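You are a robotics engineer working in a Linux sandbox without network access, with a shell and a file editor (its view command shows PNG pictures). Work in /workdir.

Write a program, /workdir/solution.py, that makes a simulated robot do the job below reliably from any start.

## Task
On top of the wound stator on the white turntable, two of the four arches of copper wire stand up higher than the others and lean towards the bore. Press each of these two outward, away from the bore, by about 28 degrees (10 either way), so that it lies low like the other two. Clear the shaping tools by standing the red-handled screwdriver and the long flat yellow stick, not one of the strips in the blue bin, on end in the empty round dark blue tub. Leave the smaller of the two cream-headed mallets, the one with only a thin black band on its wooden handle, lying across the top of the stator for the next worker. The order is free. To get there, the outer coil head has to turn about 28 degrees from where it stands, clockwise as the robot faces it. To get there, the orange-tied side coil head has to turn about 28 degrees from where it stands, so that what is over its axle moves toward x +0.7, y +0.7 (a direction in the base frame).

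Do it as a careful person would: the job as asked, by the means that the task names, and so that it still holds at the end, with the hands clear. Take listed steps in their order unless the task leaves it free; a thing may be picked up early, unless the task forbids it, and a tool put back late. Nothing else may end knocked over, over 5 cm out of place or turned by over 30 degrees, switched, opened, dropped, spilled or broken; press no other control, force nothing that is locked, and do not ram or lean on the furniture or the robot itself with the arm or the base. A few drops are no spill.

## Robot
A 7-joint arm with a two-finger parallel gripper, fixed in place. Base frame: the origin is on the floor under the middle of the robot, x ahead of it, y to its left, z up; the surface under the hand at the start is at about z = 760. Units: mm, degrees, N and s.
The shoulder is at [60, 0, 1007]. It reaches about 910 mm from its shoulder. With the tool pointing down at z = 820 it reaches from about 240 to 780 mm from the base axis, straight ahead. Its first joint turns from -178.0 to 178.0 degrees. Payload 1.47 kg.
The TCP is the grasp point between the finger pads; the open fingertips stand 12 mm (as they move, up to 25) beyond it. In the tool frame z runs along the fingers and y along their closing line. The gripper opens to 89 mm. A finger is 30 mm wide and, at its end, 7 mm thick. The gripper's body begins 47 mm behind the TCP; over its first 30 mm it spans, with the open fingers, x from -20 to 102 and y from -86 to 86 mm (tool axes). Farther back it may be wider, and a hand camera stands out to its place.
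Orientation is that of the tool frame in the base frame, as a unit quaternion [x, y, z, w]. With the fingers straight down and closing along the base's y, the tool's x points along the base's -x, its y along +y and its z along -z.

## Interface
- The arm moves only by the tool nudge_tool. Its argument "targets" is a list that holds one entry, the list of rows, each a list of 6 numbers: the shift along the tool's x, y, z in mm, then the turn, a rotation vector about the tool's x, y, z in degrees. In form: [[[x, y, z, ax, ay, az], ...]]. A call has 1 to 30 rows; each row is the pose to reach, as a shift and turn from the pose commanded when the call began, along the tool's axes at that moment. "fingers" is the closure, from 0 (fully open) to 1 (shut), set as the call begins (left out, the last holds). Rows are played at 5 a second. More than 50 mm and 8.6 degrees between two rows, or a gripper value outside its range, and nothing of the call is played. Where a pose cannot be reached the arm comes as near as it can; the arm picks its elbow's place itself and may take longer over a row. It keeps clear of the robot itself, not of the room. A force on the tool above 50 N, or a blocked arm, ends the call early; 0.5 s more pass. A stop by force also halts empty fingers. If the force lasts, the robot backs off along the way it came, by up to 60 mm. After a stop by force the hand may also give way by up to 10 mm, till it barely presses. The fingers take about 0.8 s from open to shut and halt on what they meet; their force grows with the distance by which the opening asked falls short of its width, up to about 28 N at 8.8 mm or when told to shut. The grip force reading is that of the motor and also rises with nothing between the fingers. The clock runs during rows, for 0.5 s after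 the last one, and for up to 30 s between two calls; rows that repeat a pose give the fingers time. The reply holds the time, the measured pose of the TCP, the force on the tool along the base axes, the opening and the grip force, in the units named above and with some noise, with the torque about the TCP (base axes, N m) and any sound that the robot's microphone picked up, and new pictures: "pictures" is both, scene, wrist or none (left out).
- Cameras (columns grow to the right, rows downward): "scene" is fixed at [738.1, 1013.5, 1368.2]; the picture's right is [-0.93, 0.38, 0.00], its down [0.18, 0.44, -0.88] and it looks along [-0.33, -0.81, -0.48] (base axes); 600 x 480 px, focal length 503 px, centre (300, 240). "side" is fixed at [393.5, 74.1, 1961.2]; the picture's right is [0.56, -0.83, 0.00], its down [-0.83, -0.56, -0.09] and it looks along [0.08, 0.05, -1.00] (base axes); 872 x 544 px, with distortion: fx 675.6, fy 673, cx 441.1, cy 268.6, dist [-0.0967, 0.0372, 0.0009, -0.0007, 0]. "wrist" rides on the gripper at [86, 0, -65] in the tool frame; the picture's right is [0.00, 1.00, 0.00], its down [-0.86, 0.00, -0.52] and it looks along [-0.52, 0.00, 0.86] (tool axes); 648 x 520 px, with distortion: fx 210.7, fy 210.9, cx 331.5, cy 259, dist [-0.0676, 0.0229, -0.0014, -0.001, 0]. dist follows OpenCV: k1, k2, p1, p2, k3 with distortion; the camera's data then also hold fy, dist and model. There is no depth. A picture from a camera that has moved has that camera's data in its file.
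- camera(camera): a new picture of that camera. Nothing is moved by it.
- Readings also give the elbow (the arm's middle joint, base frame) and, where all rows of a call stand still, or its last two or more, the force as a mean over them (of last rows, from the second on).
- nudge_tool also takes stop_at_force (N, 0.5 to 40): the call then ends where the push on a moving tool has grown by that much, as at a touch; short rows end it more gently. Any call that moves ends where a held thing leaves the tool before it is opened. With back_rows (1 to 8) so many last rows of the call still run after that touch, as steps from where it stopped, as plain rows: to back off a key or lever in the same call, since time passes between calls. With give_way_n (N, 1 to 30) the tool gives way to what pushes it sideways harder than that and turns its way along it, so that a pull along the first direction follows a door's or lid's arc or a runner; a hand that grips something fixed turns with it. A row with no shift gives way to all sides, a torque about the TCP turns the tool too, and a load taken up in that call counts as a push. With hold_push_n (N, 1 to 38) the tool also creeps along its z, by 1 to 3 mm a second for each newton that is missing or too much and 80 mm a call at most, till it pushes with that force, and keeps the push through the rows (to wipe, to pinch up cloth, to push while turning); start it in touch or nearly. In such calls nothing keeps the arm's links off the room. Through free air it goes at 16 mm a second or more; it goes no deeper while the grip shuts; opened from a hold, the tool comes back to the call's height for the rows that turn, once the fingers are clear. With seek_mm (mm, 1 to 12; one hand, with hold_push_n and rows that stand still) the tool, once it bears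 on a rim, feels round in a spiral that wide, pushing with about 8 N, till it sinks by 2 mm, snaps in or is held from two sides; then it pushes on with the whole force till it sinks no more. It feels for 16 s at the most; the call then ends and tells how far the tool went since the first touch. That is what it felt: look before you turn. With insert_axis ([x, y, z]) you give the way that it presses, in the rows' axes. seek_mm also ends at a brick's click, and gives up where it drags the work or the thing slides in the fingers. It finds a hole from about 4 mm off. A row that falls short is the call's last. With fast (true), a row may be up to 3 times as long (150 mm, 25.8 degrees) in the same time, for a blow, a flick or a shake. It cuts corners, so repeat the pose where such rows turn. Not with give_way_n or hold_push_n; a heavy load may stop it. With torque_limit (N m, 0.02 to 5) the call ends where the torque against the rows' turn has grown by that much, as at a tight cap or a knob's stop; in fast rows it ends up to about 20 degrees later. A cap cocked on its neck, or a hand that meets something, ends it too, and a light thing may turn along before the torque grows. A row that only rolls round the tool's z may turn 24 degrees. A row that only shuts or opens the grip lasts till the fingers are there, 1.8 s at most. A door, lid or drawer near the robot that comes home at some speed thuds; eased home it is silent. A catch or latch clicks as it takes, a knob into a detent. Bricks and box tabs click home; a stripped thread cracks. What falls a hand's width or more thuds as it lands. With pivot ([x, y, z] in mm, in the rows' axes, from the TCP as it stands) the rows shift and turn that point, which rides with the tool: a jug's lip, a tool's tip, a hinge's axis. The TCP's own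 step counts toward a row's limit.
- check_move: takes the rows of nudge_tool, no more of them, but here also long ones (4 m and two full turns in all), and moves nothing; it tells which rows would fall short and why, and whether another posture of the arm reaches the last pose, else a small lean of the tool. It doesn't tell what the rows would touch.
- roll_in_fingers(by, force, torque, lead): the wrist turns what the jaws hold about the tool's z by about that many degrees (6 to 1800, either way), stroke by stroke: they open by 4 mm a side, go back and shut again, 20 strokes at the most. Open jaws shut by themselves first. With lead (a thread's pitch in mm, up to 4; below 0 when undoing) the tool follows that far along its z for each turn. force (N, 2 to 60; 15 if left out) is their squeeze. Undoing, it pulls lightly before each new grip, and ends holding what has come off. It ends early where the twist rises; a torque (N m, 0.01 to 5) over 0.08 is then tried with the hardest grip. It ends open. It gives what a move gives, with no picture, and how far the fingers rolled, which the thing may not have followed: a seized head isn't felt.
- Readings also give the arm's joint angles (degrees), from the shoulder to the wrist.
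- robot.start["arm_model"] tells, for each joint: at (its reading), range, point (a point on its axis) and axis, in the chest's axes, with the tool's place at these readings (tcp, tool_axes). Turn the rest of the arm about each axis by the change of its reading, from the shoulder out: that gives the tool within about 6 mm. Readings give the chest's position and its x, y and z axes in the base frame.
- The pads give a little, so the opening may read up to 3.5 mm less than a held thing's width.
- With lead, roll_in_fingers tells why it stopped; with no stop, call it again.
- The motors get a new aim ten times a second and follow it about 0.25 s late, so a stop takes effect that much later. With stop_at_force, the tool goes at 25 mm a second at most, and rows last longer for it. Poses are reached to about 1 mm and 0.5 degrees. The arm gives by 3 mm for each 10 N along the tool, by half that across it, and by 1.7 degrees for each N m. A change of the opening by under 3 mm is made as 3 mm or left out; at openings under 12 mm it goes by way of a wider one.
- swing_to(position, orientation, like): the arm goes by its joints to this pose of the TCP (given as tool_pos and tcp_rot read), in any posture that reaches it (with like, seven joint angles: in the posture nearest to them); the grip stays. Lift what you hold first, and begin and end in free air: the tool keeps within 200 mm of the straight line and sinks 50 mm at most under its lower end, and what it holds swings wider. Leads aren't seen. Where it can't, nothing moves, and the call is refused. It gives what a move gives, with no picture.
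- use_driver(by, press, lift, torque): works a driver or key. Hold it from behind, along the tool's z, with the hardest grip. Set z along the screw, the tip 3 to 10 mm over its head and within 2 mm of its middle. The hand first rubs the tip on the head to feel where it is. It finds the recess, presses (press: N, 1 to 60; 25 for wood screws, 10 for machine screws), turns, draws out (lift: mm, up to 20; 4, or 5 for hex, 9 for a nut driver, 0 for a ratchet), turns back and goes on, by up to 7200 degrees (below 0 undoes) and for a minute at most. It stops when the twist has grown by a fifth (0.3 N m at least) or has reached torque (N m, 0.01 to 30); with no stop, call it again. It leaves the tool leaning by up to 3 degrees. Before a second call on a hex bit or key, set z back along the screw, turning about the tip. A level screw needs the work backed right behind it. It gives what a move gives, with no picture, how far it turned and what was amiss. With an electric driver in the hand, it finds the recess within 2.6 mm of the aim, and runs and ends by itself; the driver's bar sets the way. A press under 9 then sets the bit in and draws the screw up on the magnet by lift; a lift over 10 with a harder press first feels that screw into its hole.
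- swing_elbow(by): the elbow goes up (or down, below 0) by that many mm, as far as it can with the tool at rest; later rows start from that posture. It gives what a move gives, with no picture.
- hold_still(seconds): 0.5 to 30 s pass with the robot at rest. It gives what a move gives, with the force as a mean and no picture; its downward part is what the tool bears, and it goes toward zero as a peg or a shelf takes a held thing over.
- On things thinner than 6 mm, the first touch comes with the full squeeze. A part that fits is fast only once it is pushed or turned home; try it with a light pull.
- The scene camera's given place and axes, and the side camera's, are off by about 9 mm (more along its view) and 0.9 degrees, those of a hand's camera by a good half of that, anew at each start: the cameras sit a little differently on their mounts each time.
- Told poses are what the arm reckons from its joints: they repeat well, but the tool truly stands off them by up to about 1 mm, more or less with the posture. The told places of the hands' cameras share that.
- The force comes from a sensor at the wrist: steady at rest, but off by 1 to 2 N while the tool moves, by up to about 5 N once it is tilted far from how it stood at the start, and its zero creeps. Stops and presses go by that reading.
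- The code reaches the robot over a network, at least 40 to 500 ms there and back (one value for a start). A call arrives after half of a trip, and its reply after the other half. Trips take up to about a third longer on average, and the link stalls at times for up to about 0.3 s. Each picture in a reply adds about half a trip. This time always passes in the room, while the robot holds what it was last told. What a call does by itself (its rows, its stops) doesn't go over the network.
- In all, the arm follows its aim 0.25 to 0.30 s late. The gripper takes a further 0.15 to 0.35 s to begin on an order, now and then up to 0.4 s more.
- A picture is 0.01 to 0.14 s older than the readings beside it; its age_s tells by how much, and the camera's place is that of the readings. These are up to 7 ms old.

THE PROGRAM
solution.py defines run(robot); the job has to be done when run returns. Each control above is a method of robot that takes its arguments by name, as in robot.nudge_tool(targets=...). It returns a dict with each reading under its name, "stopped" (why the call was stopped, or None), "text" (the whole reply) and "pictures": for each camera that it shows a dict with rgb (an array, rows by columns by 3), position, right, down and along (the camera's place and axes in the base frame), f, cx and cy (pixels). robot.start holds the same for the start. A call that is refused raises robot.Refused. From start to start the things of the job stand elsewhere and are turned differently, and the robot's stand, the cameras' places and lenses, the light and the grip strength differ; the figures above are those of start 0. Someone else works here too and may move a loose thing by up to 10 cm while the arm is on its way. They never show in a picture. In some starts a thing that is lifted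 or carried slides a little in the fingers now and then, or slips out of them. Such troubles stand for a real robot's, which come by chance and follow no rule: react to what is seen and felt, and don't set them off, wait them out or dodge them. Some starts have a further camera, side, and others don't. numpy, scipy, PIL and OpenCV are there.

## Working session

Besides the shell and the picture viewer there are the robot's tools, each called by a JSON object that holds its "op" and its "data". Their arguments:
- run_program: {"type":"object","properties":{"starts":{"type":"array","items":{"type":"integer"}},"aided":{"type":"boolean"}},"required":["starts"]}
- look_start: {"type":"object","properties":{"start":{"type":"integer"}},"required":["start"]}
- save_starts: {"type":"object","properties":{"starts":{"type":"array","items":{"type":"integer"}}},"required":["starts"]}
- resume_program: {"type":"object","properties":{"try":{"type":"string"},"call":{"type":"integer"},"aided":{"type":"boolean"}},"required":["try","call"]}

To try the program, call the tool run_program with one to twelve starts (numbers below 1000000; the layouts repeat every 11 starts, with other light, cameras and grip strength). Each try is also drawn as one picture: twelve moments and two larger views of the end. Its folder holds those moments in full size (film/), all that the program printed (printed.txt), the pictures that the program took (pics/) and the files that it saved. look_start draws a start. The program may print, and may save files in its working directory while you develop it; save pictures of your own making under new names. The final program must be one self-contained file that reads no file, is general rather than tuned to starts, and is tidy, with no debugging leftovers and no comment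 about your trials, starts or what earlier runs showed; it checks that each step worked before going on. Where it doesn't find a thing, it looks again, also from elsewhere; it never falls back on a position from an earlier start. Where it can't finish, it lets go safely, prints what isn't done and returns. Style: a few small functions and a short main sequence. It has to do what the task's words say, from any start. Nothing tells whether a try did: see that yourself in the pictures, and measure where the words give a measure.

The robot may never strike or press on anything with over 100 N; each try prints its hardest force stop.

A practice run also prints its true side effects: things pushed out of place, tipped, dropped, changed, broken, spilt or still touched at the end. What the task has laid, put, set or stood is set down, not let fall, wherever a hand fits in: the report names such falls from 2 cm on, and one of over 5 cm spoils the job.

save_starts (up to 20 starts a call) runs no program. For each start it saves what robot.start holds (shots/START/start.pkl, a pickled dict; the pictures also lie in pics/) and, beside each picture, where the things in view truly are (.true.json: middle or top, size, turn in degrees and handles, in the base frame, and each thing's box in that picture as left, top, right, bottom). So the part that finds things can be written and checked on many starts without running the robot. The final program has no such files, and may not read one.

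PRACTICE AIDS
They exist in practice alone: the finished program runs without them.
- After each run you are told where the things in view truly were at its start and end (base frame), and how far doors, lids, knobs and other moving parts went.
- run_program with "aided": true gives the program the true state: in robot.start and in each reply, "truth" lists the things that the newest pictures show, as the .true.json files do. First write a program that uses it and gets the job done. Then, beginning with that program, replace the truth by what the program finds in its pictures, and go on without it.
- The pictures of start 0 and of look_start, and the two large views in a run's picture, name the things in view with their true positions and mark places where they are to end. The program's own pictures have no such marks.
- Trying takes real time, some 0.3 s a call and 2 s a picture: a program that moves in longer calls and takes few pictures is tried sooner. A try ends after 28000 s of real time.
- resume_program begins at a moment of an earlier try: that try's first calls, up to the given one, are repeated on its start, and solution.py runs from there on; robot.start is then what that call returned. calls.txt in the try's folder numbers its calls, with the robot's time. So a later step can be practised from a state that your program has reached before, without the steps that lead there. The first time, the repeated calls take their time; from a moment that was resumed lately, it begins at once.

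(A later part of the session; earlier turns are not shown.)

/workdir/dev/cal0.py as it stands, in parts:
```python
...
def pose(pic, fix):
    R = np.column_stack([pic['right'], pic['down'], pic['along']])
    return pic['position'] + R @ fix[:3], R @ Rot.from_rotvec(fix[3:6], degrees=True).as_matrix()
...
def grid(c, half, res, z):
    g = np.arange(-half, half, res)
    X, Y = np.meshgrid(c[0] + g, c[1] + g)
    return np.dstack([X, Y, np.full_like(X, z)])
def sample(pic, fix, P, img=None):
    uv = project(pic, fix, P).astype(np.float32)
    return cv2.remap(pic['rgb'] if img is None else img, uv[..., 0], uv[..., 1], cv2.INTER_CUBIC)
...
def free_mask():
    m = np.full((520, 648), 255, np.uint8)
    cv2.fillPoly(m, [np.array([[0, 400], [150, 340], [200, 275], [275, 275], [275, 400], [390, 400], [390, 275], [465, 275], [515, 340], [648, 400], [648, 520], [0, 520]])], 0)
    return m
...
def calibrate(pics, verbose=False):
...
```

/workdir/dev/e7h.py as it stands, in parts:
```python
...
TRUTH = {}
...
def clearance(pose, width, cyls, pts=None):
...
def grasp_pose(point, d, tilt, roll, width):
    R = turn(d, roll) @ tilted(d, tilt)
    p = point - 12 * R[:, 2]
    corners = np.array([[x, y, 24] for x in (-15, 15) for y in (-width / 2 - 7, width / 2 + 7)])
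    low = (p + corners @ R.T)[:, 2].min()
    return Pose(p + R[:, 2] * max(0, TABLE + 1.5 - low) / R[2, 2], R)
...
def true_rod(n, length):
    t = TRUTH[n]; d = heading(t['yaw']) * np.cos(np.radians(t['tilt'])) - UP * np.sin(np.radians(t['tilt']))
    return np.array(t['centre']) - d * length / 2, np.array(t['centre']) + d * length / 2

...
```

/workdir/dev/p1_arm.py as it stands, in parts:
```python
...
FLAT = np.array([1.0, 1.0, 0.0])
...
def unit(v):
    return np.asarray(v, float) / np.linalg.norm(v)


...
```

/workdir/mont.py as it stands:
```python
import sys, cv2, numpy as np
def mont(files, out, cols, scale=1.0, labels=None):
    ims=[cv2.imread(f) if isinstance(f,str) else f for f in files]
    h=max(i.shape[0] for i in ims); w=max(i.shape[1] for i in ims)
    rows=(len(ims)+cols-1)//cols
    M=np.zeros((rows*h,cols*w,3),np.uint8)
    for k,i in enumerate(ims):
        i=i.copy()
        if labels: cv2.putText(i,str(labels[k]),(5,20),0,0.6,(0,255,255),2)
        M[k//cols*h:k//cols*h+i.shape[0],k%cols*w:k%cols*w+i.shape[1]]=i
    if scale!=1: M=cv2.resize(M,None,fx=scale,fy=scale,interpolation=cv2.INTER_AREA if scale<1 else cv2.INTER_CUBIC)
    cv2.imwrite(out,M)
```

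{"op": "run_program", "data": {"starts": [0,1,2], "aided": true}}

```text
start 0: the program ran to its end; ended at 147 s after 62 calls; force stops 0; side effects: mandrel tipped; mandrel was pushed out of place; stator right head is still touched; picture: runs/010_start0/film.png
truly, at the start (base frame, mm): outer coil head middle [551.0, 68.0, 971.0], turned to -28.0 degrees (shut -30.0, open 14.0); orange-tied side coil head middle [544.0, 124.0, 973.0], turned to -28.0 degrees (shut -30.0, open 14.0); red screwdriver middle [394.0, 444.0, 769.0], turned 2.0 degrees; dark blue tub middle [462.0, 310.0, 803.0], turned 91.0 degrees; yellow slot stick middle [536.0, 488.0, 769.0], turned -85.0 degrees; small nylon mallet middle [571.0, -104.0, 774.0], turned -154.0 degrees; wound stator middle [518.0, 98.0, 872.0], turned -135.0 degrees; inner coil head middle [488.0, 132.0, 964.0], turned to -0.0 degrees (shut -30.0, open 36.0); untied side coil head middle [488.0, 68.0, 964.0], turned to -0.0 degrees (shut -30.0, open 14.0)
truly, at the end (base frame, mm): outer coil head middle [550.0, 67.0, 971.0], turned to -26.8 degrees (shut -30.0, open 14.0); orange-tied side coil head middle [546.0, 123.0, 973.0], turned to -27.8 degrees (shut -30.0, open 14.0); red screwdriver middle [392.0, 442.0, 769.0], turned 1.0 degrees; dark blue tub middle [462.0, 310.0, 803.0], turned 91.0 degrees; yellow slot stick middle [419.0, 310.0, 836.0], turned 180.0 degrees; small nylon mallet middle [571.0, -104.0, 774.0], turned -154.0 degrees; wound stator middle [518.0, 98.0, 872.0], turned -138.0 degrees; nylon shaping mandrel middle [865.0, 187.0, 817.0], turned -102.0 degrees; tangled tie cord middle [830.0, 389.0, 766.0]; white lacing cord middle [854.0, 400.0, 762.0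]; yellow wire sleeve middle [946.0, 365.0, 766.0], turned -88.0 degrees; grey tray middle [968.0, 362.0, 782.0], turned -87.0 degrees; red wire sleeve middle [967.0, 365.0, 766.0], turned -87.0 degrees; red glue bottle middle [810.0, 422.0, 766.0], turned -140.0 degrees; white wire sleeve middle [988.0, 365.0, 766.0], turned -87.0 degrees; cradle roller middle [716.0, 382.0, 792.0], turned to -0.0 degrees (shut 0.0, open 360.0)
truly, parts that move: outer coil head turns from -30 (shut) to 14 (open) degrees: -28 at the start, -28 to -26.8 on the way, -26.8 at the end; orange-tied side coil head turns from -30 (shut) to 14 (open) degrees: -28 at the start, -28 to -27.8 on the way, -27.8 at the end; inner coil head turns from -30 (shut) to 36 (open) degrees: -0 at the start, -0 to -0 on the way, -0 at the end; untied side coil head turns from -30 (shut) to 14 (open) degrees: -0 at the start, -0 to -0 on the way, -0 at the end; cradle roller turns from 0 (shut) to 360 (open) degrees: -0 at the start, -0 to -0 on the way, -0 at the end; tongs arm turns from 0 (shut) to 17 (open) degrees: -0 at the start, -0 to -0 on the way, -0 at the end; cradle roller turns from 0 (shut) to 360 (open) degrees: -0 at the start, -0 to -0 on the way, -0 at the end; turntable turns from 0 (shut) to 360 (open) degrees: 0 at the start, 0 to 0 on the way, 0 at the end

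start 1: the program did not end by itself; ended at 17628 s after 20887 calls; force stops 0; side effects: none; picture: runs/010_start1/film.png
truly, at the start (base frame, mm): outer coil head middle [501.0, 118.0, 971.0], turned to -28.0 degrees (shut -30.0, open 14.0); orange-tied side coil head middle [494.0, 174.0, 973.0], turned to -28.0 degrees (shut -30.0, open 14.0); red screwdriver middle [311.0, 441.0, 769.0], turned -123.0 degrees; dark blue tub middle [453.0, 377.0, 803.0], turned -88.0 degrees; yellow slot stick middle [486.0, 538.0, 769.0], turned -85.0 degrees; small nylon mallet middle [521.0, -54.0, 774.0], turned -154.0 degrees; wound stator middle [468.0, 148.0, 872.0], turned -135.0 degrees; untied side coil head middle [438.0, 118.0, 964.0], turned to -0.0 degrees (shut -30.0, open 14.0); inner coil head middle [438.0, 182.0, 964.0], turned to -0.0 degrees (shut -30.0, open 36.0); insulation paper strip middle [432.0, -49.0, 760.0], its own corners [[376.0, -33.0, 760.0], [375.0, -42.0, 760.0], [488.0, -65.0, 760.0], [490.0, -56.0, 760.0]], 100% lying open; turntable middle [470.0, 150.0, 776.0], turned to 0.0 degrees (shut 0.0, open 360.0); turntable base middle [470.0, 150.0, 765.0], turned -90.0 degrees; thread offcut middle [290.0, 127.0, 761.0]
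truly, at the end (base frame, mm): outer coil head middle [544.0, 149.0, 964.0], turned to -6.4 degrees (shut -30.0, open 14.0); orange-tied side coil head middle [490.0, 189.0, 969.0], turned to -13.7 degrees (shut -30.0, open 14.0); red screwdriver middle [311.0, 441.0, 769.0], turned -123.0 degrees; dark blue tub middle [453.0, 377.0, 803.0], turned -88.0 degrees; yellow slot stick middle [492.0, 539.0, 769.0], turned -85.0 degrees; small nylon mallet middle [521.0, -54.0, 774.0], turned -154.0 degrees; wound stator middle [491.0, 145.0, 872.0], turned -89.0 degrees; inner coil head middle [448.0, 148.0, 964.0], turned to -4.8 degrees (shut -30.0, open 36.0); turntable middle [475.0, 150.0, 776.0], turned to 43.7 degrees (shut 0.0, open 360.0); turntable base middle [475.0, 150.0, 765.0], turned -90.0 degrees; thread offcut middle [290.0, 127.0, 761.0]; untied side coil head middle [491.0, 106.0, 967.0], turned to -8.5 degrees (shut -30.0, open 14.0); insulation paper strip middle [432.0, -49.0, 760.0], its own corners [[376.0, -33.0, 760.0], [375.0, -42.0, 760.0], [488.0, -65.0, 760.0], [490.0, -56.0, 760.0]], 100% lying open; bent paper strip middle [572.0, 329.0, 760.0], its own corners [[551.0, 346.0, 760.0], [569.0, 289.0, 760.0], [577.0, 292.0, 760.0], [598.0, 352.0, 760.0]], 100% lying open; insulation paper strip middle [647.0, 116.0, 760.0], its own corners [[652.0, 171.0, 760.0], [635.0, 62.0, 760.0], [641.0, 61.0, 760.0], [659.0, 170.0, 760.0]], 100% lying open; paper offcut middle [550.0, 436.0, 760.0], its own corners [[547.0, 448.0, 760.0], [545.0, 425.0, 760.0], [553.0, 424.0, 760.0], [555.0, 447.0, 760.0]], 100% lying open
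truly, parts that move: outer coil head turns from -30 (shut) to 14 (open) degrees: -28 at the start, -28 to -6.4 on the way, -6.4 at the end; orange-tied side coil head turns from -30 (shut) to 14 (open) degrees: -28 at the start, -28 to -13.7 on the way, -13.7 at the end; untied side coil head turns from -30 (shut) to 14 (open) degrees: -0 at the start, -8.6 to -0 on the way, -8.5 at the end; inner coil head turns from -30 (shut) to 36 (open) degrees: -0 at the start, -4.8 to -0 on the way, -4.8 at the end; turntable turns from 0 (shut) to 360 (open) degrees: 0 at the start, 0 to 44 on the way, 43.7 at the end; cradle roller turns from 0 (shut) to 360 (open) degrees: -0 at the start, -0 to -0 on the way, -0 at the end; tongs arm turns from 0 (shut) to 17 (open) degrees: -0 at the start, -0 to -0 on the way, -0 at the end; cradle roller turns from 0 (shut) to 360 (open) degrees: -0 at the start, -0 to -0 on the way, -0 at the end

start 2: the program ran to its end; ended at 127 s after 58 calls; force stops 0; side effects: none; picture: runs/010_start2/film.png
truly, at the start (base frame, mm): outer coil head middle [501.0, 118.0, 971.0], turned to -28.0 degrees (shut -30.0, open 14.0); orange-tied side coil head middle [494.0, 174.0, 973.0], turned to -28.0 degrees (shut -30.0, open 14.0); red screwdriver middle [304.0, 431.0, 769.0], turned 66.0 degrees; dark blue tub middle [430.0, 360.0, 803.0], turned -90.0 degrees; yellow slot stick middle [486.0, 537.0, 769.0], turned -85.0 degrees; small nylon mallet middle [521.0, -54.0, 774.0], turned -154.0 degrees; wound stator middle [468.0, 148.0, 872.0], turned -135.0 degrees; untied side coil head middle [438.0, 118.0, 964.0], turned to -0.0 degrees (shut -30.0, open 14.0); inner coil head middle [438.0, 182.0,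 964.0], turned to -0.0 degrees (shut -30.0, open 36.0); insulation paper strip middle [432.0, -49.0, 760.0], its own corners [[376.0, -33.0, 760.0], [375.0, -42.0, 760.0], [488.0, -65.0, 760.0], [490.0, -56.0, 760.0]], 100% lying open; turntable middle [470.0, 150.0, 776.0], turned to 0.0 degrees (shut 0.0, open 360.0); thread offcut middle [290.0, 127.0, 761.0]; turntable base middle [470.0, 150.0, 765.0], turned -90.0 degrees
truly, at the end (base frame, mm): outer coil head middle [501.0, 118.0, 971.0], turned to -28.0 degrees (shut -30.0, open 14.0); orange-tied side coil head middle [494.0, 174.0, 973.0], turned to -28.0 degrees (shut -30.0, open 14.0); red screwdriver middle [433.0, 372.0, 824.0], turned -113.0 degrees; dark blue tub middle [430.0, 360.0, 803.0], turned -91.0 degrees; yellow slot stick middle [388.0, 351.0, 836.0], turned -176.0 degrees; small nylon mallet middle [521.0, -54.0, 774.0], turned -154.0 degrees; wound stator middle [468.0, 148.0, 872.0], turned -135.0 degrees; flat file middle [449.0, 551.0, 767.0], turned -7.0 degrees; orange tie scrap middle [372.0, 527.0, 760.0], its own corners [[367.0, 543.0, 760.0], [367.0, 528.0, 760.0], [377.0, 511.0, 760.0], [376.0, 543.0, 760.0]], 100% lying open; paper offcut middle [550.0, 436.0, 760.0], its own corners [[547.0, 448.0, 760.0], [545.0, 424.0, 760.0], [553.0, 424.0, 760.0], [555.0, 447.0, 760.0]], 100% lying open; cradle roller middle [589.0, 487.0, 792.0], turned to -0.0 degrees (shut 0.0, open 360.0); inner coil head middle [438.0, 182.0, 964.0], turned to -0.0 degrees (shut -30.0, open 36.0); bent paper strip middle [572.0, 329.0, 760.0], its own corners [[551.0, 346.0, 760.0], [569.0, 289.0, 760.0], [577.0, 292.0, 760.0], [598.0, 352.0, 760.0]], 100% lying open; roller cradle middle [624.0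, 462.0, 779.0], turned -35.0 degrees; tongs arm middle [421.0, 656.0, 800.0], turned to -0.0 degrees (shut 0.0, open 17.0); cradle roller middle [666.0, 432.0, 792.0], turned to -0.0 degrees (shut 0.0, open 360.0)
truly, parts that move: outer coil head turns from -30 (shut) to 14 (open) degrees: -28 at the start, -28 to -28 on the way, -28 at the end; orange-tied side coil head turns from -30 (shut) to 14 (open) degrees: -28 at the start, -28 to -28 on the way, -28 at the end; untied side coil head turns from -30 (shut) to 14 (open) degrees: -0 at the start, -0 to -0 on the way, -0 at the end; inner coil head turns from -30 (shut) to 36 (open) degrees: -0 at the start, -0 to -0 on the way, -0 at the end; turntable turns from 0 (shut) to 360 (open) degrees: 0 at the start, 0 to 0 on the way, 0 at the end; cradle roller turns from 0 (shut) to 360 (open) degrees: -0 at the start, -0 to -0 on the way, -0 at the end; tongs arm turns from 0 (shut) to 17 (open) degrees: -0 at the start, -0 to -0 on the way, -0 at the end; cradle roller turns from 0 (shut) to 360 (open) degrees: -0 at the start, -0 to -0 on the way, -0 at the end
```

```bash
cd /workdir; for s in 0 1 2; do echo == $s; sed -e 's/ T \[[^]]*\]//' -e 's/\.0\b//g' runs/010_start$s/log.txt | cut -c1-230; done; head -c 1500 runs/010_start1/calls.txt | cut -c1-150; sed -n '20,22p' runs/010_start1/calls.txt | cut -c1-200
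```

```text
== 0
yellow slot stick place 30 phi 180 spin 180 lean 10 gamma 81 az 0 clear 24 [  72.   13.    0.  148. -104.   76.  -19.] t 3.3 p [304.4, 308, 1220.4] F [-0.1, 0, -0.1] w 44.7 q [  50   -9    1   84    0  105 -128] 
lift t 17.2 p [539.9, 443, 850.1] F [0.2, 0.3, -0.4] w 18.3 q [ 33  34   6  94  28  41 -77] 
touch -1.9 t 28.4 p [394.7, 310.2, 871.7] F [-0.8, 0.4, 0.9] w 18.3 q [  64   13    6  148 -107   76  -19] STOP
('yellow slot stick', [425, 310, 836], 180, 99, [765, 908]) ('dark blue tub', [462, 310, 803], 91, 0, [760, 845]) corr [-5.4  0.  -0. ] t 29.4 p [394.4, 310, 872.6] F [-0.7, 0.5, -0.6] w 18.3 q [  64   13    6  148 -107   76  -19]
('yellow slot stick', [420, 310, 836], 180, 99, [764, 907]) ('dark blue tub', [462, 310, 803], 91, 0, [760, 845]) t 32.2 p [389.3, 309.9, 871.5] F [-0.2, 0.3, -0.3] w 18.3 q [  64   13    7  148 -106   76  -19] STOP
bit ('yellow slot stick', [419, 310, 836], 180, 100, [764, 907]) t 34.1 p [389.3, 309.9, 871.6] F [-0.2, 0.2, -0.8] w 23.7 q [  64   13    7  148 -106   76  -19] 
open ('yellow slot stick', [419, 310, 836], 180, 100, [764, 907]) t 36.5 p [389.3, 309.9, 871.5] F [-0.2, 0.2, -0.6] w 45.6 q [  64   13    7  148 -106   76  -19] 
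off ('yellow slot stick', [419, 310, 836], 180, 100, [764, 907]) t 38.6 p [358.6, 309.6, 933.7] F [-0.3, -0.1, -0.4] w 45.6 q [ 66  -2  10 152 -98  75 -29] 
late ('yellow slot stick', [419, 310, 836], 180, 100, [764, 907]) t 38.6 p [358.6, 309.6, 933.7] F [-0.3, -0.1, -0.4] w 45.6 q [ 66  -2  10 152 -98  75 -29] 
red screwdriver place 29 phi 30 spin 0 lean 23 gamma 40 az 30 clear 15 [ 29.   8.   0. 132. -82.  -1. -99.] t 38.6 p [358.6, 309.6, 933.7] F [-0.3, -0.1, -0.4] w 45.6 q [ 66  -2  10 152 -98  75 -29] 
lift t 74.7 p [338, 442.6, 845.1] F [-0.3, -0.1, -0.7] w 0 q [ 63  14   1 125 -41  35  94] STOP
touch -14.6 t 89 p [487.3, 324.4, 880.5] F [-0.1, 0.3, -0.3] w 0 q [ 34  10  -6 130 -99  -1 -81] 
('red screwdriver', [392, 442, 769], 1, 2, [755, 784]) ('dark blue tub', [462, 310, 803], 91, 0, [760, 845]) corr [2277.5  -75.9   -0. ] t 90.1 p [487.3, 324.5, 881.6] F [-0.5, 0, -0.4] w 0 q [ 34  10  -6 130 -98  -1 -83] 
('red screwdriver', [392, 442, 769], 1, 2, [755, 784]) ('dark blue tub', [462, 310, 803], 91, 0, [760, 845]) t 120.3 p [857.2, 311.4, 890.9] F [-0.6, 0.3, -0.6] w 0 q [   5   79   58   34  -62   44 -175] 
bit ('red screwdriver', [392, 442, 769], 1, 2, [755, 784]) t 122.5 p [857.2, 311.7, 889.6] F [-0.3, -0.3, -0.3] w 3.9 q [   4   79   58   34  -62   43 -175] 
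open ('red screwdriver', [392, 442, 769], 1, 2, [755, 784]) t 124.8 p [857.8, 311.5, 891.1] F [-0.6, -0.2, -0.1] w 44.4 q [   4   79   58   34  -62   43 -175] 
off ('red screwdriver', [392, 442, 769], 1, 2, [755, 784]) t 125.8 p [859.8, 307.5, 894.2] F [-0.1, 0, -0.6] w 44.4 q [   4   79   59   33  -63   44 -176] STOP
late ('red screwdriver', [392, 442, 769], 1, 2, [755, 784]) t 125.8 p [859.8, 307.5, 894.2] F [-0.1, 0, -0.6] w 44.4 q [   4   79   59   33  -63   44 -176] STOP
== 1
yellow slot stick place 16 phi 210 spin 180 lean 17 gamma 88 az 30 clear 6 [  61.   13.    0.  159. -149.   81.   -4.] t 3.5 p [390.2, 24.7, 1220.4] F [0.1, 0, -0.2] w 44.7 q [-79 -41  43  92  30 116 150] 
lift t 21.1 p [490.3, 492.6, 854.4] F [1.7, 0.8, 1.7] w 0 q [ 41  33   4  97  28  38 -71] 
touch -1.8 t 33.4 p [393.3, 341.6, 865.5] F [-1, 2.6, 2.7] w 0 q [  56   14    3  158 -150   81   -5] STOP
('yellow slot stick', [492, 539, 769], -85, 6, [760, 778]) ('dark blue tub', [453, 377, 803], -88, 0, [760, 845]) corr [ -13.9 -904.2   -0. ] t 34.4 p [393.3, 341.6, 866.6] F [-0.9, 2.6, 2.8] w 0 q [  56   14    3  158 -150   81  
== 2
yellow slot stick place 31 phi 195 spin 180 lean 6 gamma 77 az 15 clear 33 [  71.    5.    0.  154. -118.   66.  -19.] t 4 p [376, -28.6, 1219.6] F [-0.2, -0.1, 0.3] w 44.8 q [-83 -40  40  95  28 116 142] 
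lift t 21.6 p [490.4, 491.7, 850.7] F [-0.2, 0.1, -0.2] w 18.6 q [ 42  33   3  97  30  37 -72] 
touch 0.4 t 33.7 p [366.7, 343, 876.8] F [0.3, 0.8, 0.9] w 18.6 q [  63    6    6  153 -120   66  -19] STOP
('yellow slot stick', [395, 350, 837], -170, 96, [765, 909]) ('dark blue tub', [430, 360, 803], -90, 0, [760, 845]) corr [-6.5 -1.2 -0. ] t 34.8 p [366.8, 342.7, 878] F [0.5, 0.2, -0.3] w 18.6 q [  63    5    6  153 -120   66  -20
('yellow slot stick', [389, 350, 836], -170, 96, [764, 908]) ('dark blue tub', [430, 360, 803], -90, 0, [760, 845]) t 37.9 p [360.3, 342.1, 876.9] F [0.5, 0.2, 0.3] w 18.6 q [  64    5    7  154 -118   66  -19] STOP
bit ('yellow slot stick', [389, 350, 836], -171, 96, [764, 908]) t 40.3 p [360.3, 342.1, 876.9] F [0.3, 0.3, -0.4] w 23.6 q [  64    5    7  154 -119   66  -19] 
open ('yellow slot stick', [389, 350, 836], -171, 96, [764, 908]) t 42.7 p [360.3, 342.1, 876.9] F [0.5, 0.3, -0.2] w 44.5 q [  64    5    7  154 -119   66  -19] 
off ('yellow slot stick', [389, 350, 836], -171, 96, [764, 908]) t 45.1 p [335.7, 335.2, 940.8] F [0.3, 0.3, -0.1] w 44.5 q [  65  -11    9  158 -110   61  -31] 
late ('yellow slot stick', [389, 350, 836], -171, 96, [764, 908]) t 45.1 p [335.7, 335.2, 940.8] F [0.3, 0.3, -0.1] w 44.5 q [  65  -11    9  158 -110   61  -31] 
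red screwdriver place 26 phi 60 spin 270 lean 14 gamma 64 az -37 clear 21 [ 69.  35.   0.  96. -60.  84. -62.] t 45.1 p [335.7, 335.2, 940.8] F [0.3, 0.3, -0.1] w 44.5 q [  65  -11    9  158 -110   61  -31] 
lift t 82.4 p [281.5, 378.5, 849.1] F [-0.1, 0, -0.6] w 23.6 q [ 66  -4  -3 154  20   4 -23] 
touch 2.4 t 93.8 p [434.4, 404.7, 896.9] F [0.4, 0.8, 0.5] w 23.6 q [ 69  34   0  98 -60  84 -62] STOP
('red screwdriver', [443, 384, 841], -117, 91, [763, 920]) ('dark blue tub', [430, 360, 803], -90, 0, [760, 845]) corr [ 5.2  7.5 -0. ] t 94.9 p [434.3, 404.5, 897.7] F [0.3, 0.5, -0.6] w 23.6 q [ 69  34   0  98 -60  84 -62] 
('red screwdriver', [447, 391, 840], -117, 91, [762, 918]) ('dark blue tub', [430, 360, 803], -91, 0, [760, 846]) t 98.4 p [438.5, 411.6, 896.7] F [0, 0, 0.7] w 23.6 q [ 69  35   0  96 -60  84 -63] STOP
bit ('red screwdriver', [446, 389, 839], -118, 92, [761, 916]) t 100.8 p [439.1, 411.4, 896.6] F [0.3, 0.5, -0.1] w 28.5 q [ 69  35   0  96 -60  84 -63] 
open ('red screwdriver', [435, 370, 825], -115, 97, [757, 893]) t 103.2 p [439.2, 411.5, 896.6] F [0.4, 0.6, -0.2] w 44.5 q [ 69  35   0  96 -60  84 -63] 
off ('red screwdriver', [433, 372, 824], -113, 98, [756, 891]) t 105.7 p [431.6, 435, 964] F [0.4, 0.5, 0.1] w 44.5 q [ 71  33   1  88 -59  91 -70] 
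late ('red screwdriver', [433, 372, 824], -113, 98, [756, 891]) t 105.7 p [431.6, 435, 964] F [0.4, 0.5, 0.1] w 44.5 q [ 71  33   1  88 -59  91 -70] 
1 1.3 s nudge_tool
2 3.5 s nudge_tool
3 4.8 s nudge_tool
4 9.7 s swing_to
5 11.7 s nudge_tool
6 11.8 s camera
7 15.6 s nudge_tool
8 18.2 s nudge_tool
9 19.5 s nudge_tool
10 21.1 s nudge_tool
11 21.2 s camera
12 22.9 s nudge_tool
13 27.1 s swing_to
14 28.1 s nudge_tool
15 28.2 s camera
16 30.5 s nudge_tool
17 33.4 s nudge_tool
18 34.4 s nudge_tool
19 34.5 s camera
20 41.2 s nudge_tool
21 47.9 s nudge_tool
22 49.9 s nudge_tool
23 50.8 s nudge_tool
24 51.6 s nudge_tool
25 52.4 s nudge_tool
26 53.3 s nudge_tool
27 54.1 s nudge_tool
28 54.9 s nudge_tool
29 55.8 s nudge_tool
30 56.6 s nudge_tool
31 57.5 s nudge_tool
32 58.3 s nudge_tool
33 59.2 s nudge_tool
34 60.0 s nudge_tool
35 60.8 s nudge_tool
36 61.7 s nudge_tool
37 62.5 s nudge_tool
38 63.4 s nudge_tool
39 64.2 s nudge_tool
40 65.0 s nudge_tool
41 65.9 s nudge_tool
42 66.7 s nudge_tool
43 67.6 s nudge_tool
44 68.4 s nudge_tool
45 69.2 s nudge_tool
46 70.1 s nudge_tool
47 70.9 s nudge_tool
48 71.8 s nudge_tool
49 72.6 s nudge_tool
50 73.5 s nudge_tool
51 74.3 s nudge_tool
52 75.1 s nudge_tool
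53 76.0 s nudge_tool
54 76.8 s nudge_tool
55 77.6 s nudge_tool
56 78.5 s nudge_tool
57 79.3 s nudge_tool
58 80.2 s nudge_tool
59 81.0 s nudge_tool
60 81.8 s nudge_tool
61 82.7 s nudge_tool
62 83.5 s nudge_tool
63 84.4 s nudge_tool
64 85.3 s nudge_tool
65 86.1 s nudge_tool
66 87.0 s nudge_tool
67 87.8 s nudge_tool
68 88.7 s nudge_tool
69 89.5 s nudge_tool
70 90.3 s nudge_tool
71 91.2 s nudge_tool
72 92.0 s nudge_tool
73 92.9 s nudge_tool
20 41.2 s nudge_tool
21 47.9 s nudge_tool
22 49.9 s nudge_tool
```

View /workdir/runs/010_start0/film.png

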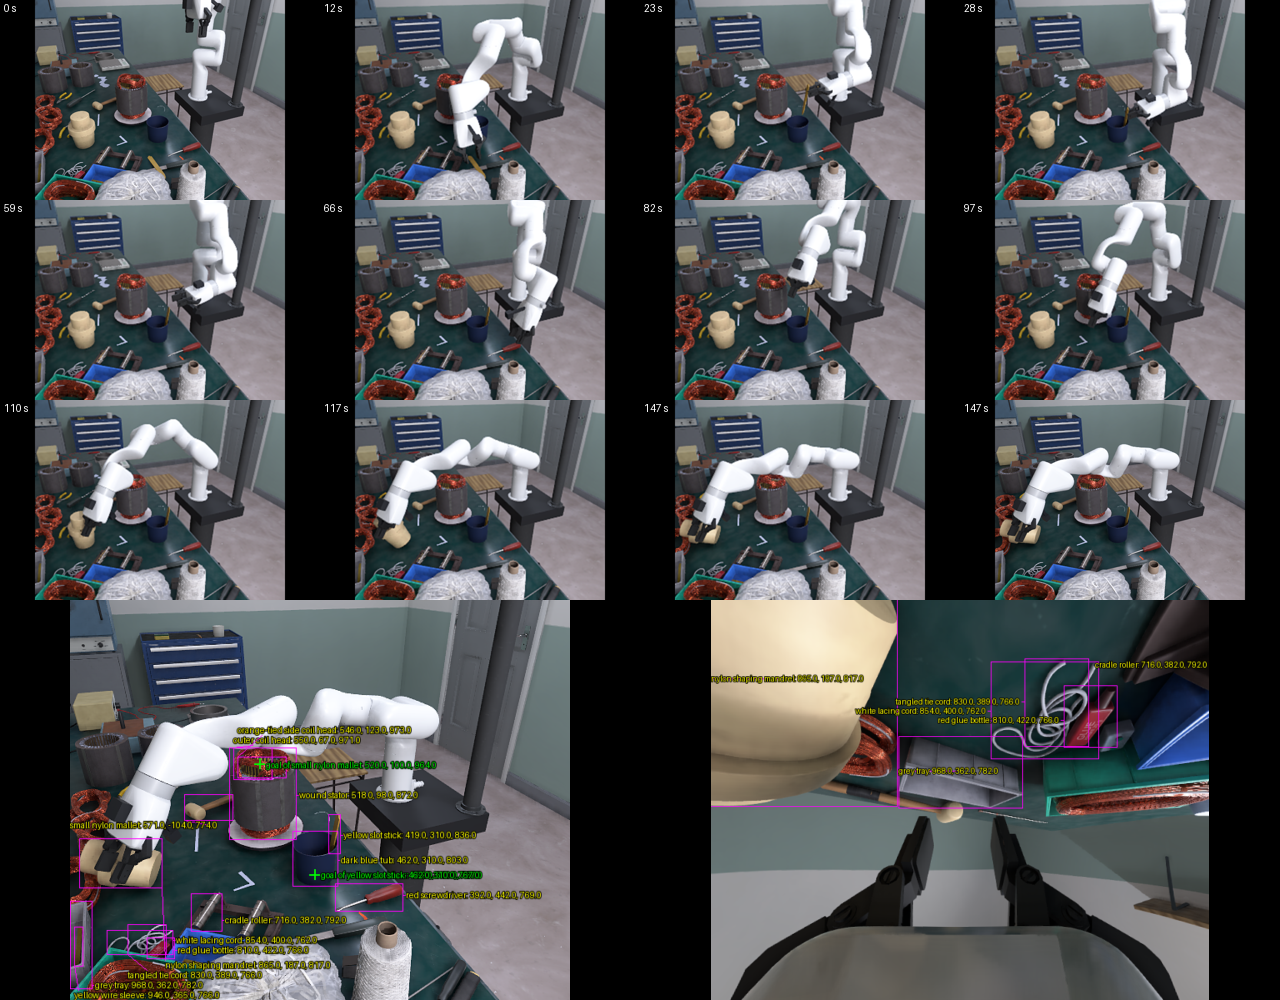

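```bash
cd /workdir; ls runs/010_start0/pics runs/010_start1/pics | head -60 | tr '\n' ' '; sed -n 26,40p runs/010_start0/calls.txt | tr '\n' ';'; python - <<'E'
import sys,pickle,glob,json; sys.path.insert(0,'.')
from mont import *
S=pickle.load(open('runs/010_start0/shots.pkl','rb'))
print([(i,s['name'],s['tool_p'].round(0).tolist()) for i,s in enumerate(S)][9:12])
F=sorted(glob.glob('runs/010_start1/pics/*wrist*.png'))[:4]+sorted(glob.glob('runs/010_start1/pics/*wrist*.jpg'))[:4]
print(F)
mont([S[i]['rgb'][...,::-1] for i in (0,1,2,9,10)]+F[:3],'v/a.png',4,scale=0.75)
E
```

```text
runs/010_start0/pics: 000_scene.json 000_scene.png 000_side.json 000_side.png 000_wrist.json 000_wrist.png 007_wrist.json 007_wrist.png 014_wrist.json 014_wrist.png 019_wrist.json 019_wrist.png 024_wrist.json 024_wrist.png 027_wrist.json 027_wrist.png 030_wrist.json 030_wrist.png 032_wrist.json 032_wrist.png 034_wrist.json 034_wrist.png 037_scene.json 037_scene.png 042_wrist.json 042_wrist.png 048_wrist.json 048_wrist.png 053_wrist.json 053_wrist.png 058_wrist.json 058_wrist.png 069_wrist.json 069_wrist.png 071_wrist.json 071_wrist.png 074_wrist.json 074_wrist.png 076_wrist.json 076_wrist.png 079_scene.json 079_scene.png  runs/010_start1/pics: 000_scene.json 000_scene.png 000_side.json 000_side.png 000_wrist.json 000_wrist.png 007_wrist.json 007_wrist.png 014_wrist.json 014_wrist.png 019_wrist.json 019_wrist.png 024_wrist.json 024_wrist.png 26 36.6 s camera;27 38.6 s nudge_tool;28 38.7 s camera;29 59.4 s hold_still;30 59.4 s camera;31 61.0 s nudge_tool;32 64.2 s swing_to;33 66.3 s nudge_tool;34 66.3 s camera;35 70.0 s nudge_tool;36 72.2 s nudge_tool;37 73.5 s nudge_tool;38 74.7 s nudge_tool;39 74.8 s camera;40 76.5 s nudge_tool;[(9, 'pre', [338.0, 442.0, 829.0]), (10, 'lift', [338.0, 443.0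, 845.0]), (11, 'hover', [488.0, 325.0, 1004.0])]
['runs/010_start1/pics/000_wrist.png', 'runs/010_start1/pics/007_wrist.png', 'runs/010_start1/pics/014_wrist.png', 'runs/010_start1/pics/019_wrist.png']
```

View /workdir/v/a.png

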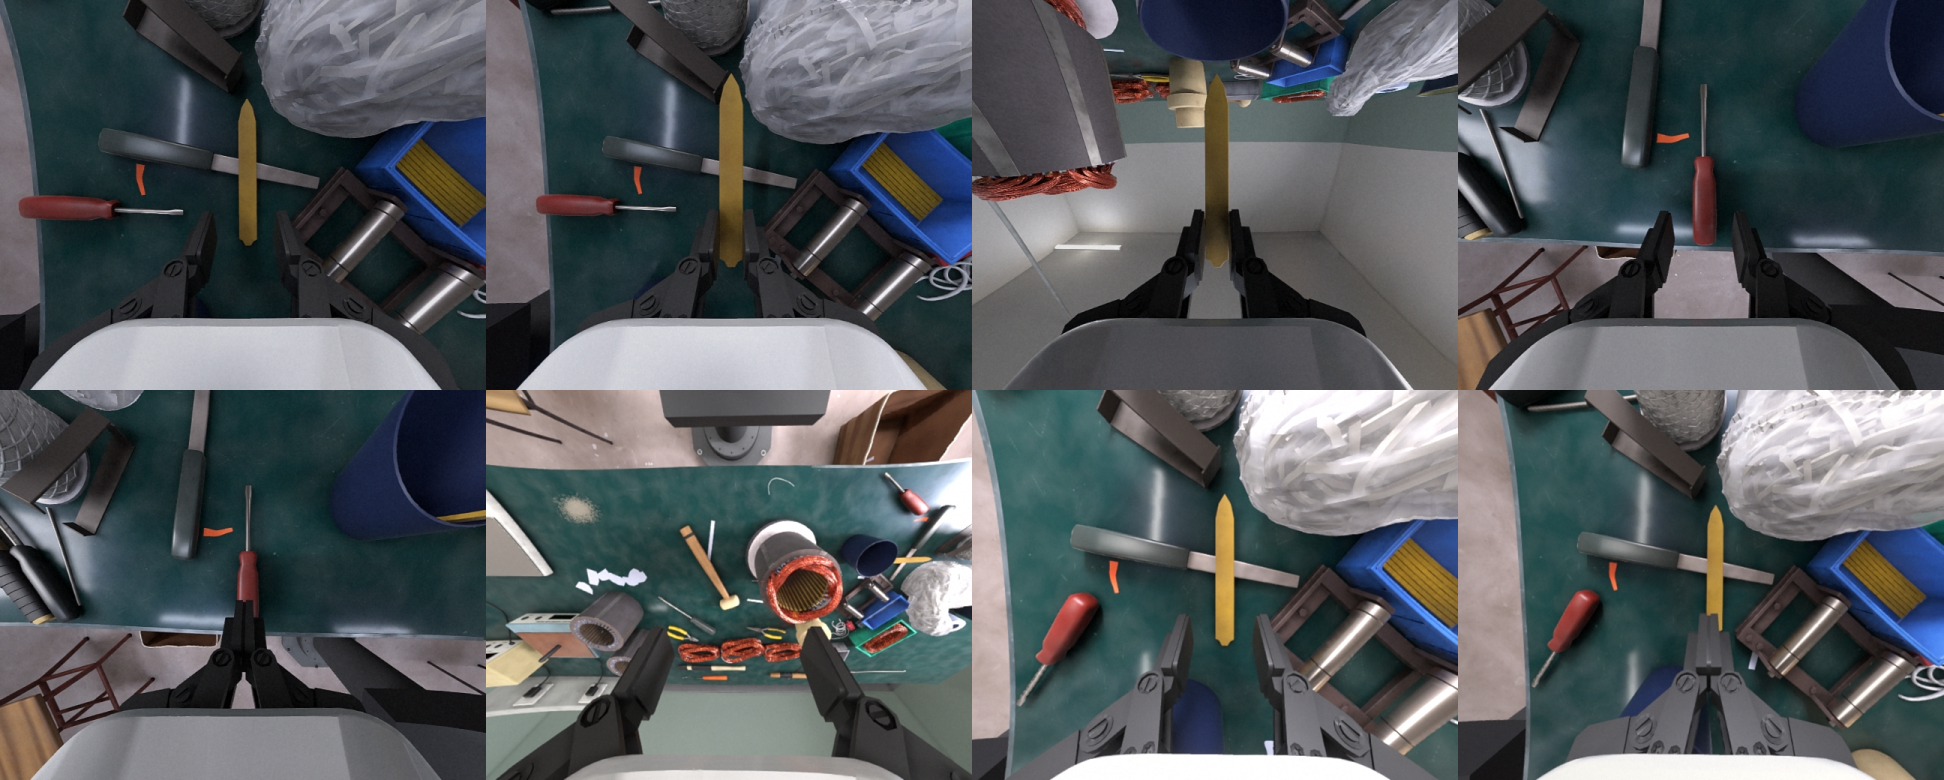

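```bash
cd /workdir; cat > dev/t_sg.py <<'E'
import sys; sys.path.insert(0,'dev'); sys.path.insert(0,'.')
from cal0 import *
from mont import mont
from scipy.spatial import cKDTree
def stereo(A, B, fix, f=170):
    ca, cb = pose(A, fix)[0], pose(B, fix)[0]
    base = np.linalg.norm(cb - ca); e1 = (cb - ca) / base
    e2 = np.cross([0, 0, -1.], e1); e2 /= np.linalg.norm(e2); e3 = np.cross(e1, e2)
    u, v = np.meshgrid(np.arange(-360, 300.), np.arange(-240, 240.))
    d = (u[..., None] * e1 + v[..., None] * e2) / f + e3
    ims = [(255 * (sample(p, fix, c + d) / 255.) ** 0.6).astype(np.uint8) for p, c in ((A, ca), (B, cb))]
    free = [sample(p, fix, c + d, free_mask()) > 250 for p, c in ((A, ca), (B, cb))]
    disp = cv2.StereoSGBM_create(8, 112, 5, 600, 4800, 1, 31, 15, 120, 1).compute(*ims) / 16
    rows, cols = np.nonzero((disp > 8) & free[0])
    ok = free[1][rows, (cols - disp[rows, cols]).astype(int)]
    rows, cols = rows[ok], cols[ok]
    P = ca + d[rows, cols] * (f * base / disp[rows, cols])[:, None]
    return P
def hmap(P, c):
    H = np.zeros((300, 300))
    ij = ((P[:, :2] - c[:2]) / 3 + 150).astype(int); ok = ((ij >= 0) & (ij < 300)).all(1)
    np.maximum.at(H, (ij[ok, 1], ij[ok, 0]), P[ok, 2])
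    h = cv2.applyColorMap(((H - 750).clip(0, 255)).astype(np.uint8), cv2.COLORMAP_TURBO); h[H == 0] = 0
    return h
ims = []
for f in sys.argv[1:]:
    S = pickle.load(open(f + '/shots.pkl', 'rb'))
    fix = calibrate(S[:9])
    T = {t['name']: t for s in S for t in s['truth']}; c = np.array(T['dark blue tub']['centre'])
    t = time.time(); C = []
    for i, j in itertools.combinations(range(1, 13), 2):
        w = S[j]['position'] - S[i]['position']; b = np.linalg.norm(w)
        if 50 < b < 190 and abs(w[2]) < 0.4 * b: C.append(stereo(S[i], S[j], fix)); print((i, j), end=' ')
    C = [P[(P[:, 2] > 740) & (P[:, 2] < 1020)] for P in C]
    V = np.concatenate([np.unique((P // 8).astype(int), axis=0) for P in C])
    U, n = np.unique(V, axis=0, return_counts=True)
    print(time.time() - t, len(U), (n >= 2).sum())
    dil = lambda h: cv2.dilate(h, np.ones((3, 3)))
    ims += [sample(S[10], fix, grid(c, 450, 3, 760))[..., ::-1], hmap(np.concatenate(C), c), dil(hmap(U[n >= 2] * 8 + 4., c)), dil(hmap(U[n >= 3] * 8 + 4., c))]
mont(ims, 'v/a.png', 4, scale=1.3)
E
python dev/t_sg.py runs/003_start1 runs/003_start3 runs/003_start6
cat dev/p1_arm.py dev/e7h.py > /tmp/h.py; cat >> /tmp/h.py <<'E'
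TRUTH['s']=dict(centre=[486,538,769],yaw=-85,tilt=6)
foot,top=true_rod('s',145); d=unit((foot-top)*FLAT)
for t in (0,10,25): print(t, clearance(grasp_pose(top+unit(foot-top)*38,d,t,0,40),45,[(np.array([453,377,845.]),50)]))
E
python /tmp/h.py
```

```text
n 1810 med 0.2 fix [ 0.86 -3.05  4.97 -0.12 -0.8  -0.  ] sd [0.25 0.28 0.42 0.03 0.02 0.02] table 761.9
(4, 5) (4, 6) (4, 7) (4, 8) (5, 6) (5, 7) (5, 8) (6, 7) (6, 8) (6, 10) (7, 8) (10, 11) (10, 12) 4.652195930480957 39160 18684
n 1306 med 0.22 fix [ 2.17 -2.52 12.82 -0.24 -0.29 -0.02] sd [0.37 0.33 0.65 0.04 0.03 0.03] table 765.1
(4, 5) (4, 6) (4, 7) (4, 8) (5, 6) (5, 7) (5, 8) (6, 7) (6, 8) (6, 10) (7, 8) (10, 11) (10, 12) 4.400935888290405 35746 17235
n 1306 med 0.22 fix [-4.18  3.14 -5.53  0.73  0.71  0.45] sd [0.3  0.35 0.69 0.04 0.03 0.02] table 762.3
(4, 5) (4, 6) (4, 7) (4, 8) (5, 6) (5, 7) (5, 8) (6, 7) (6, 8) (6, 10) (7, 8) (10, 11) (10, 12) 3.662193536758423 40287 19827
0 28.5
10 16.487342089711703
25 -7.9091442606914235
```

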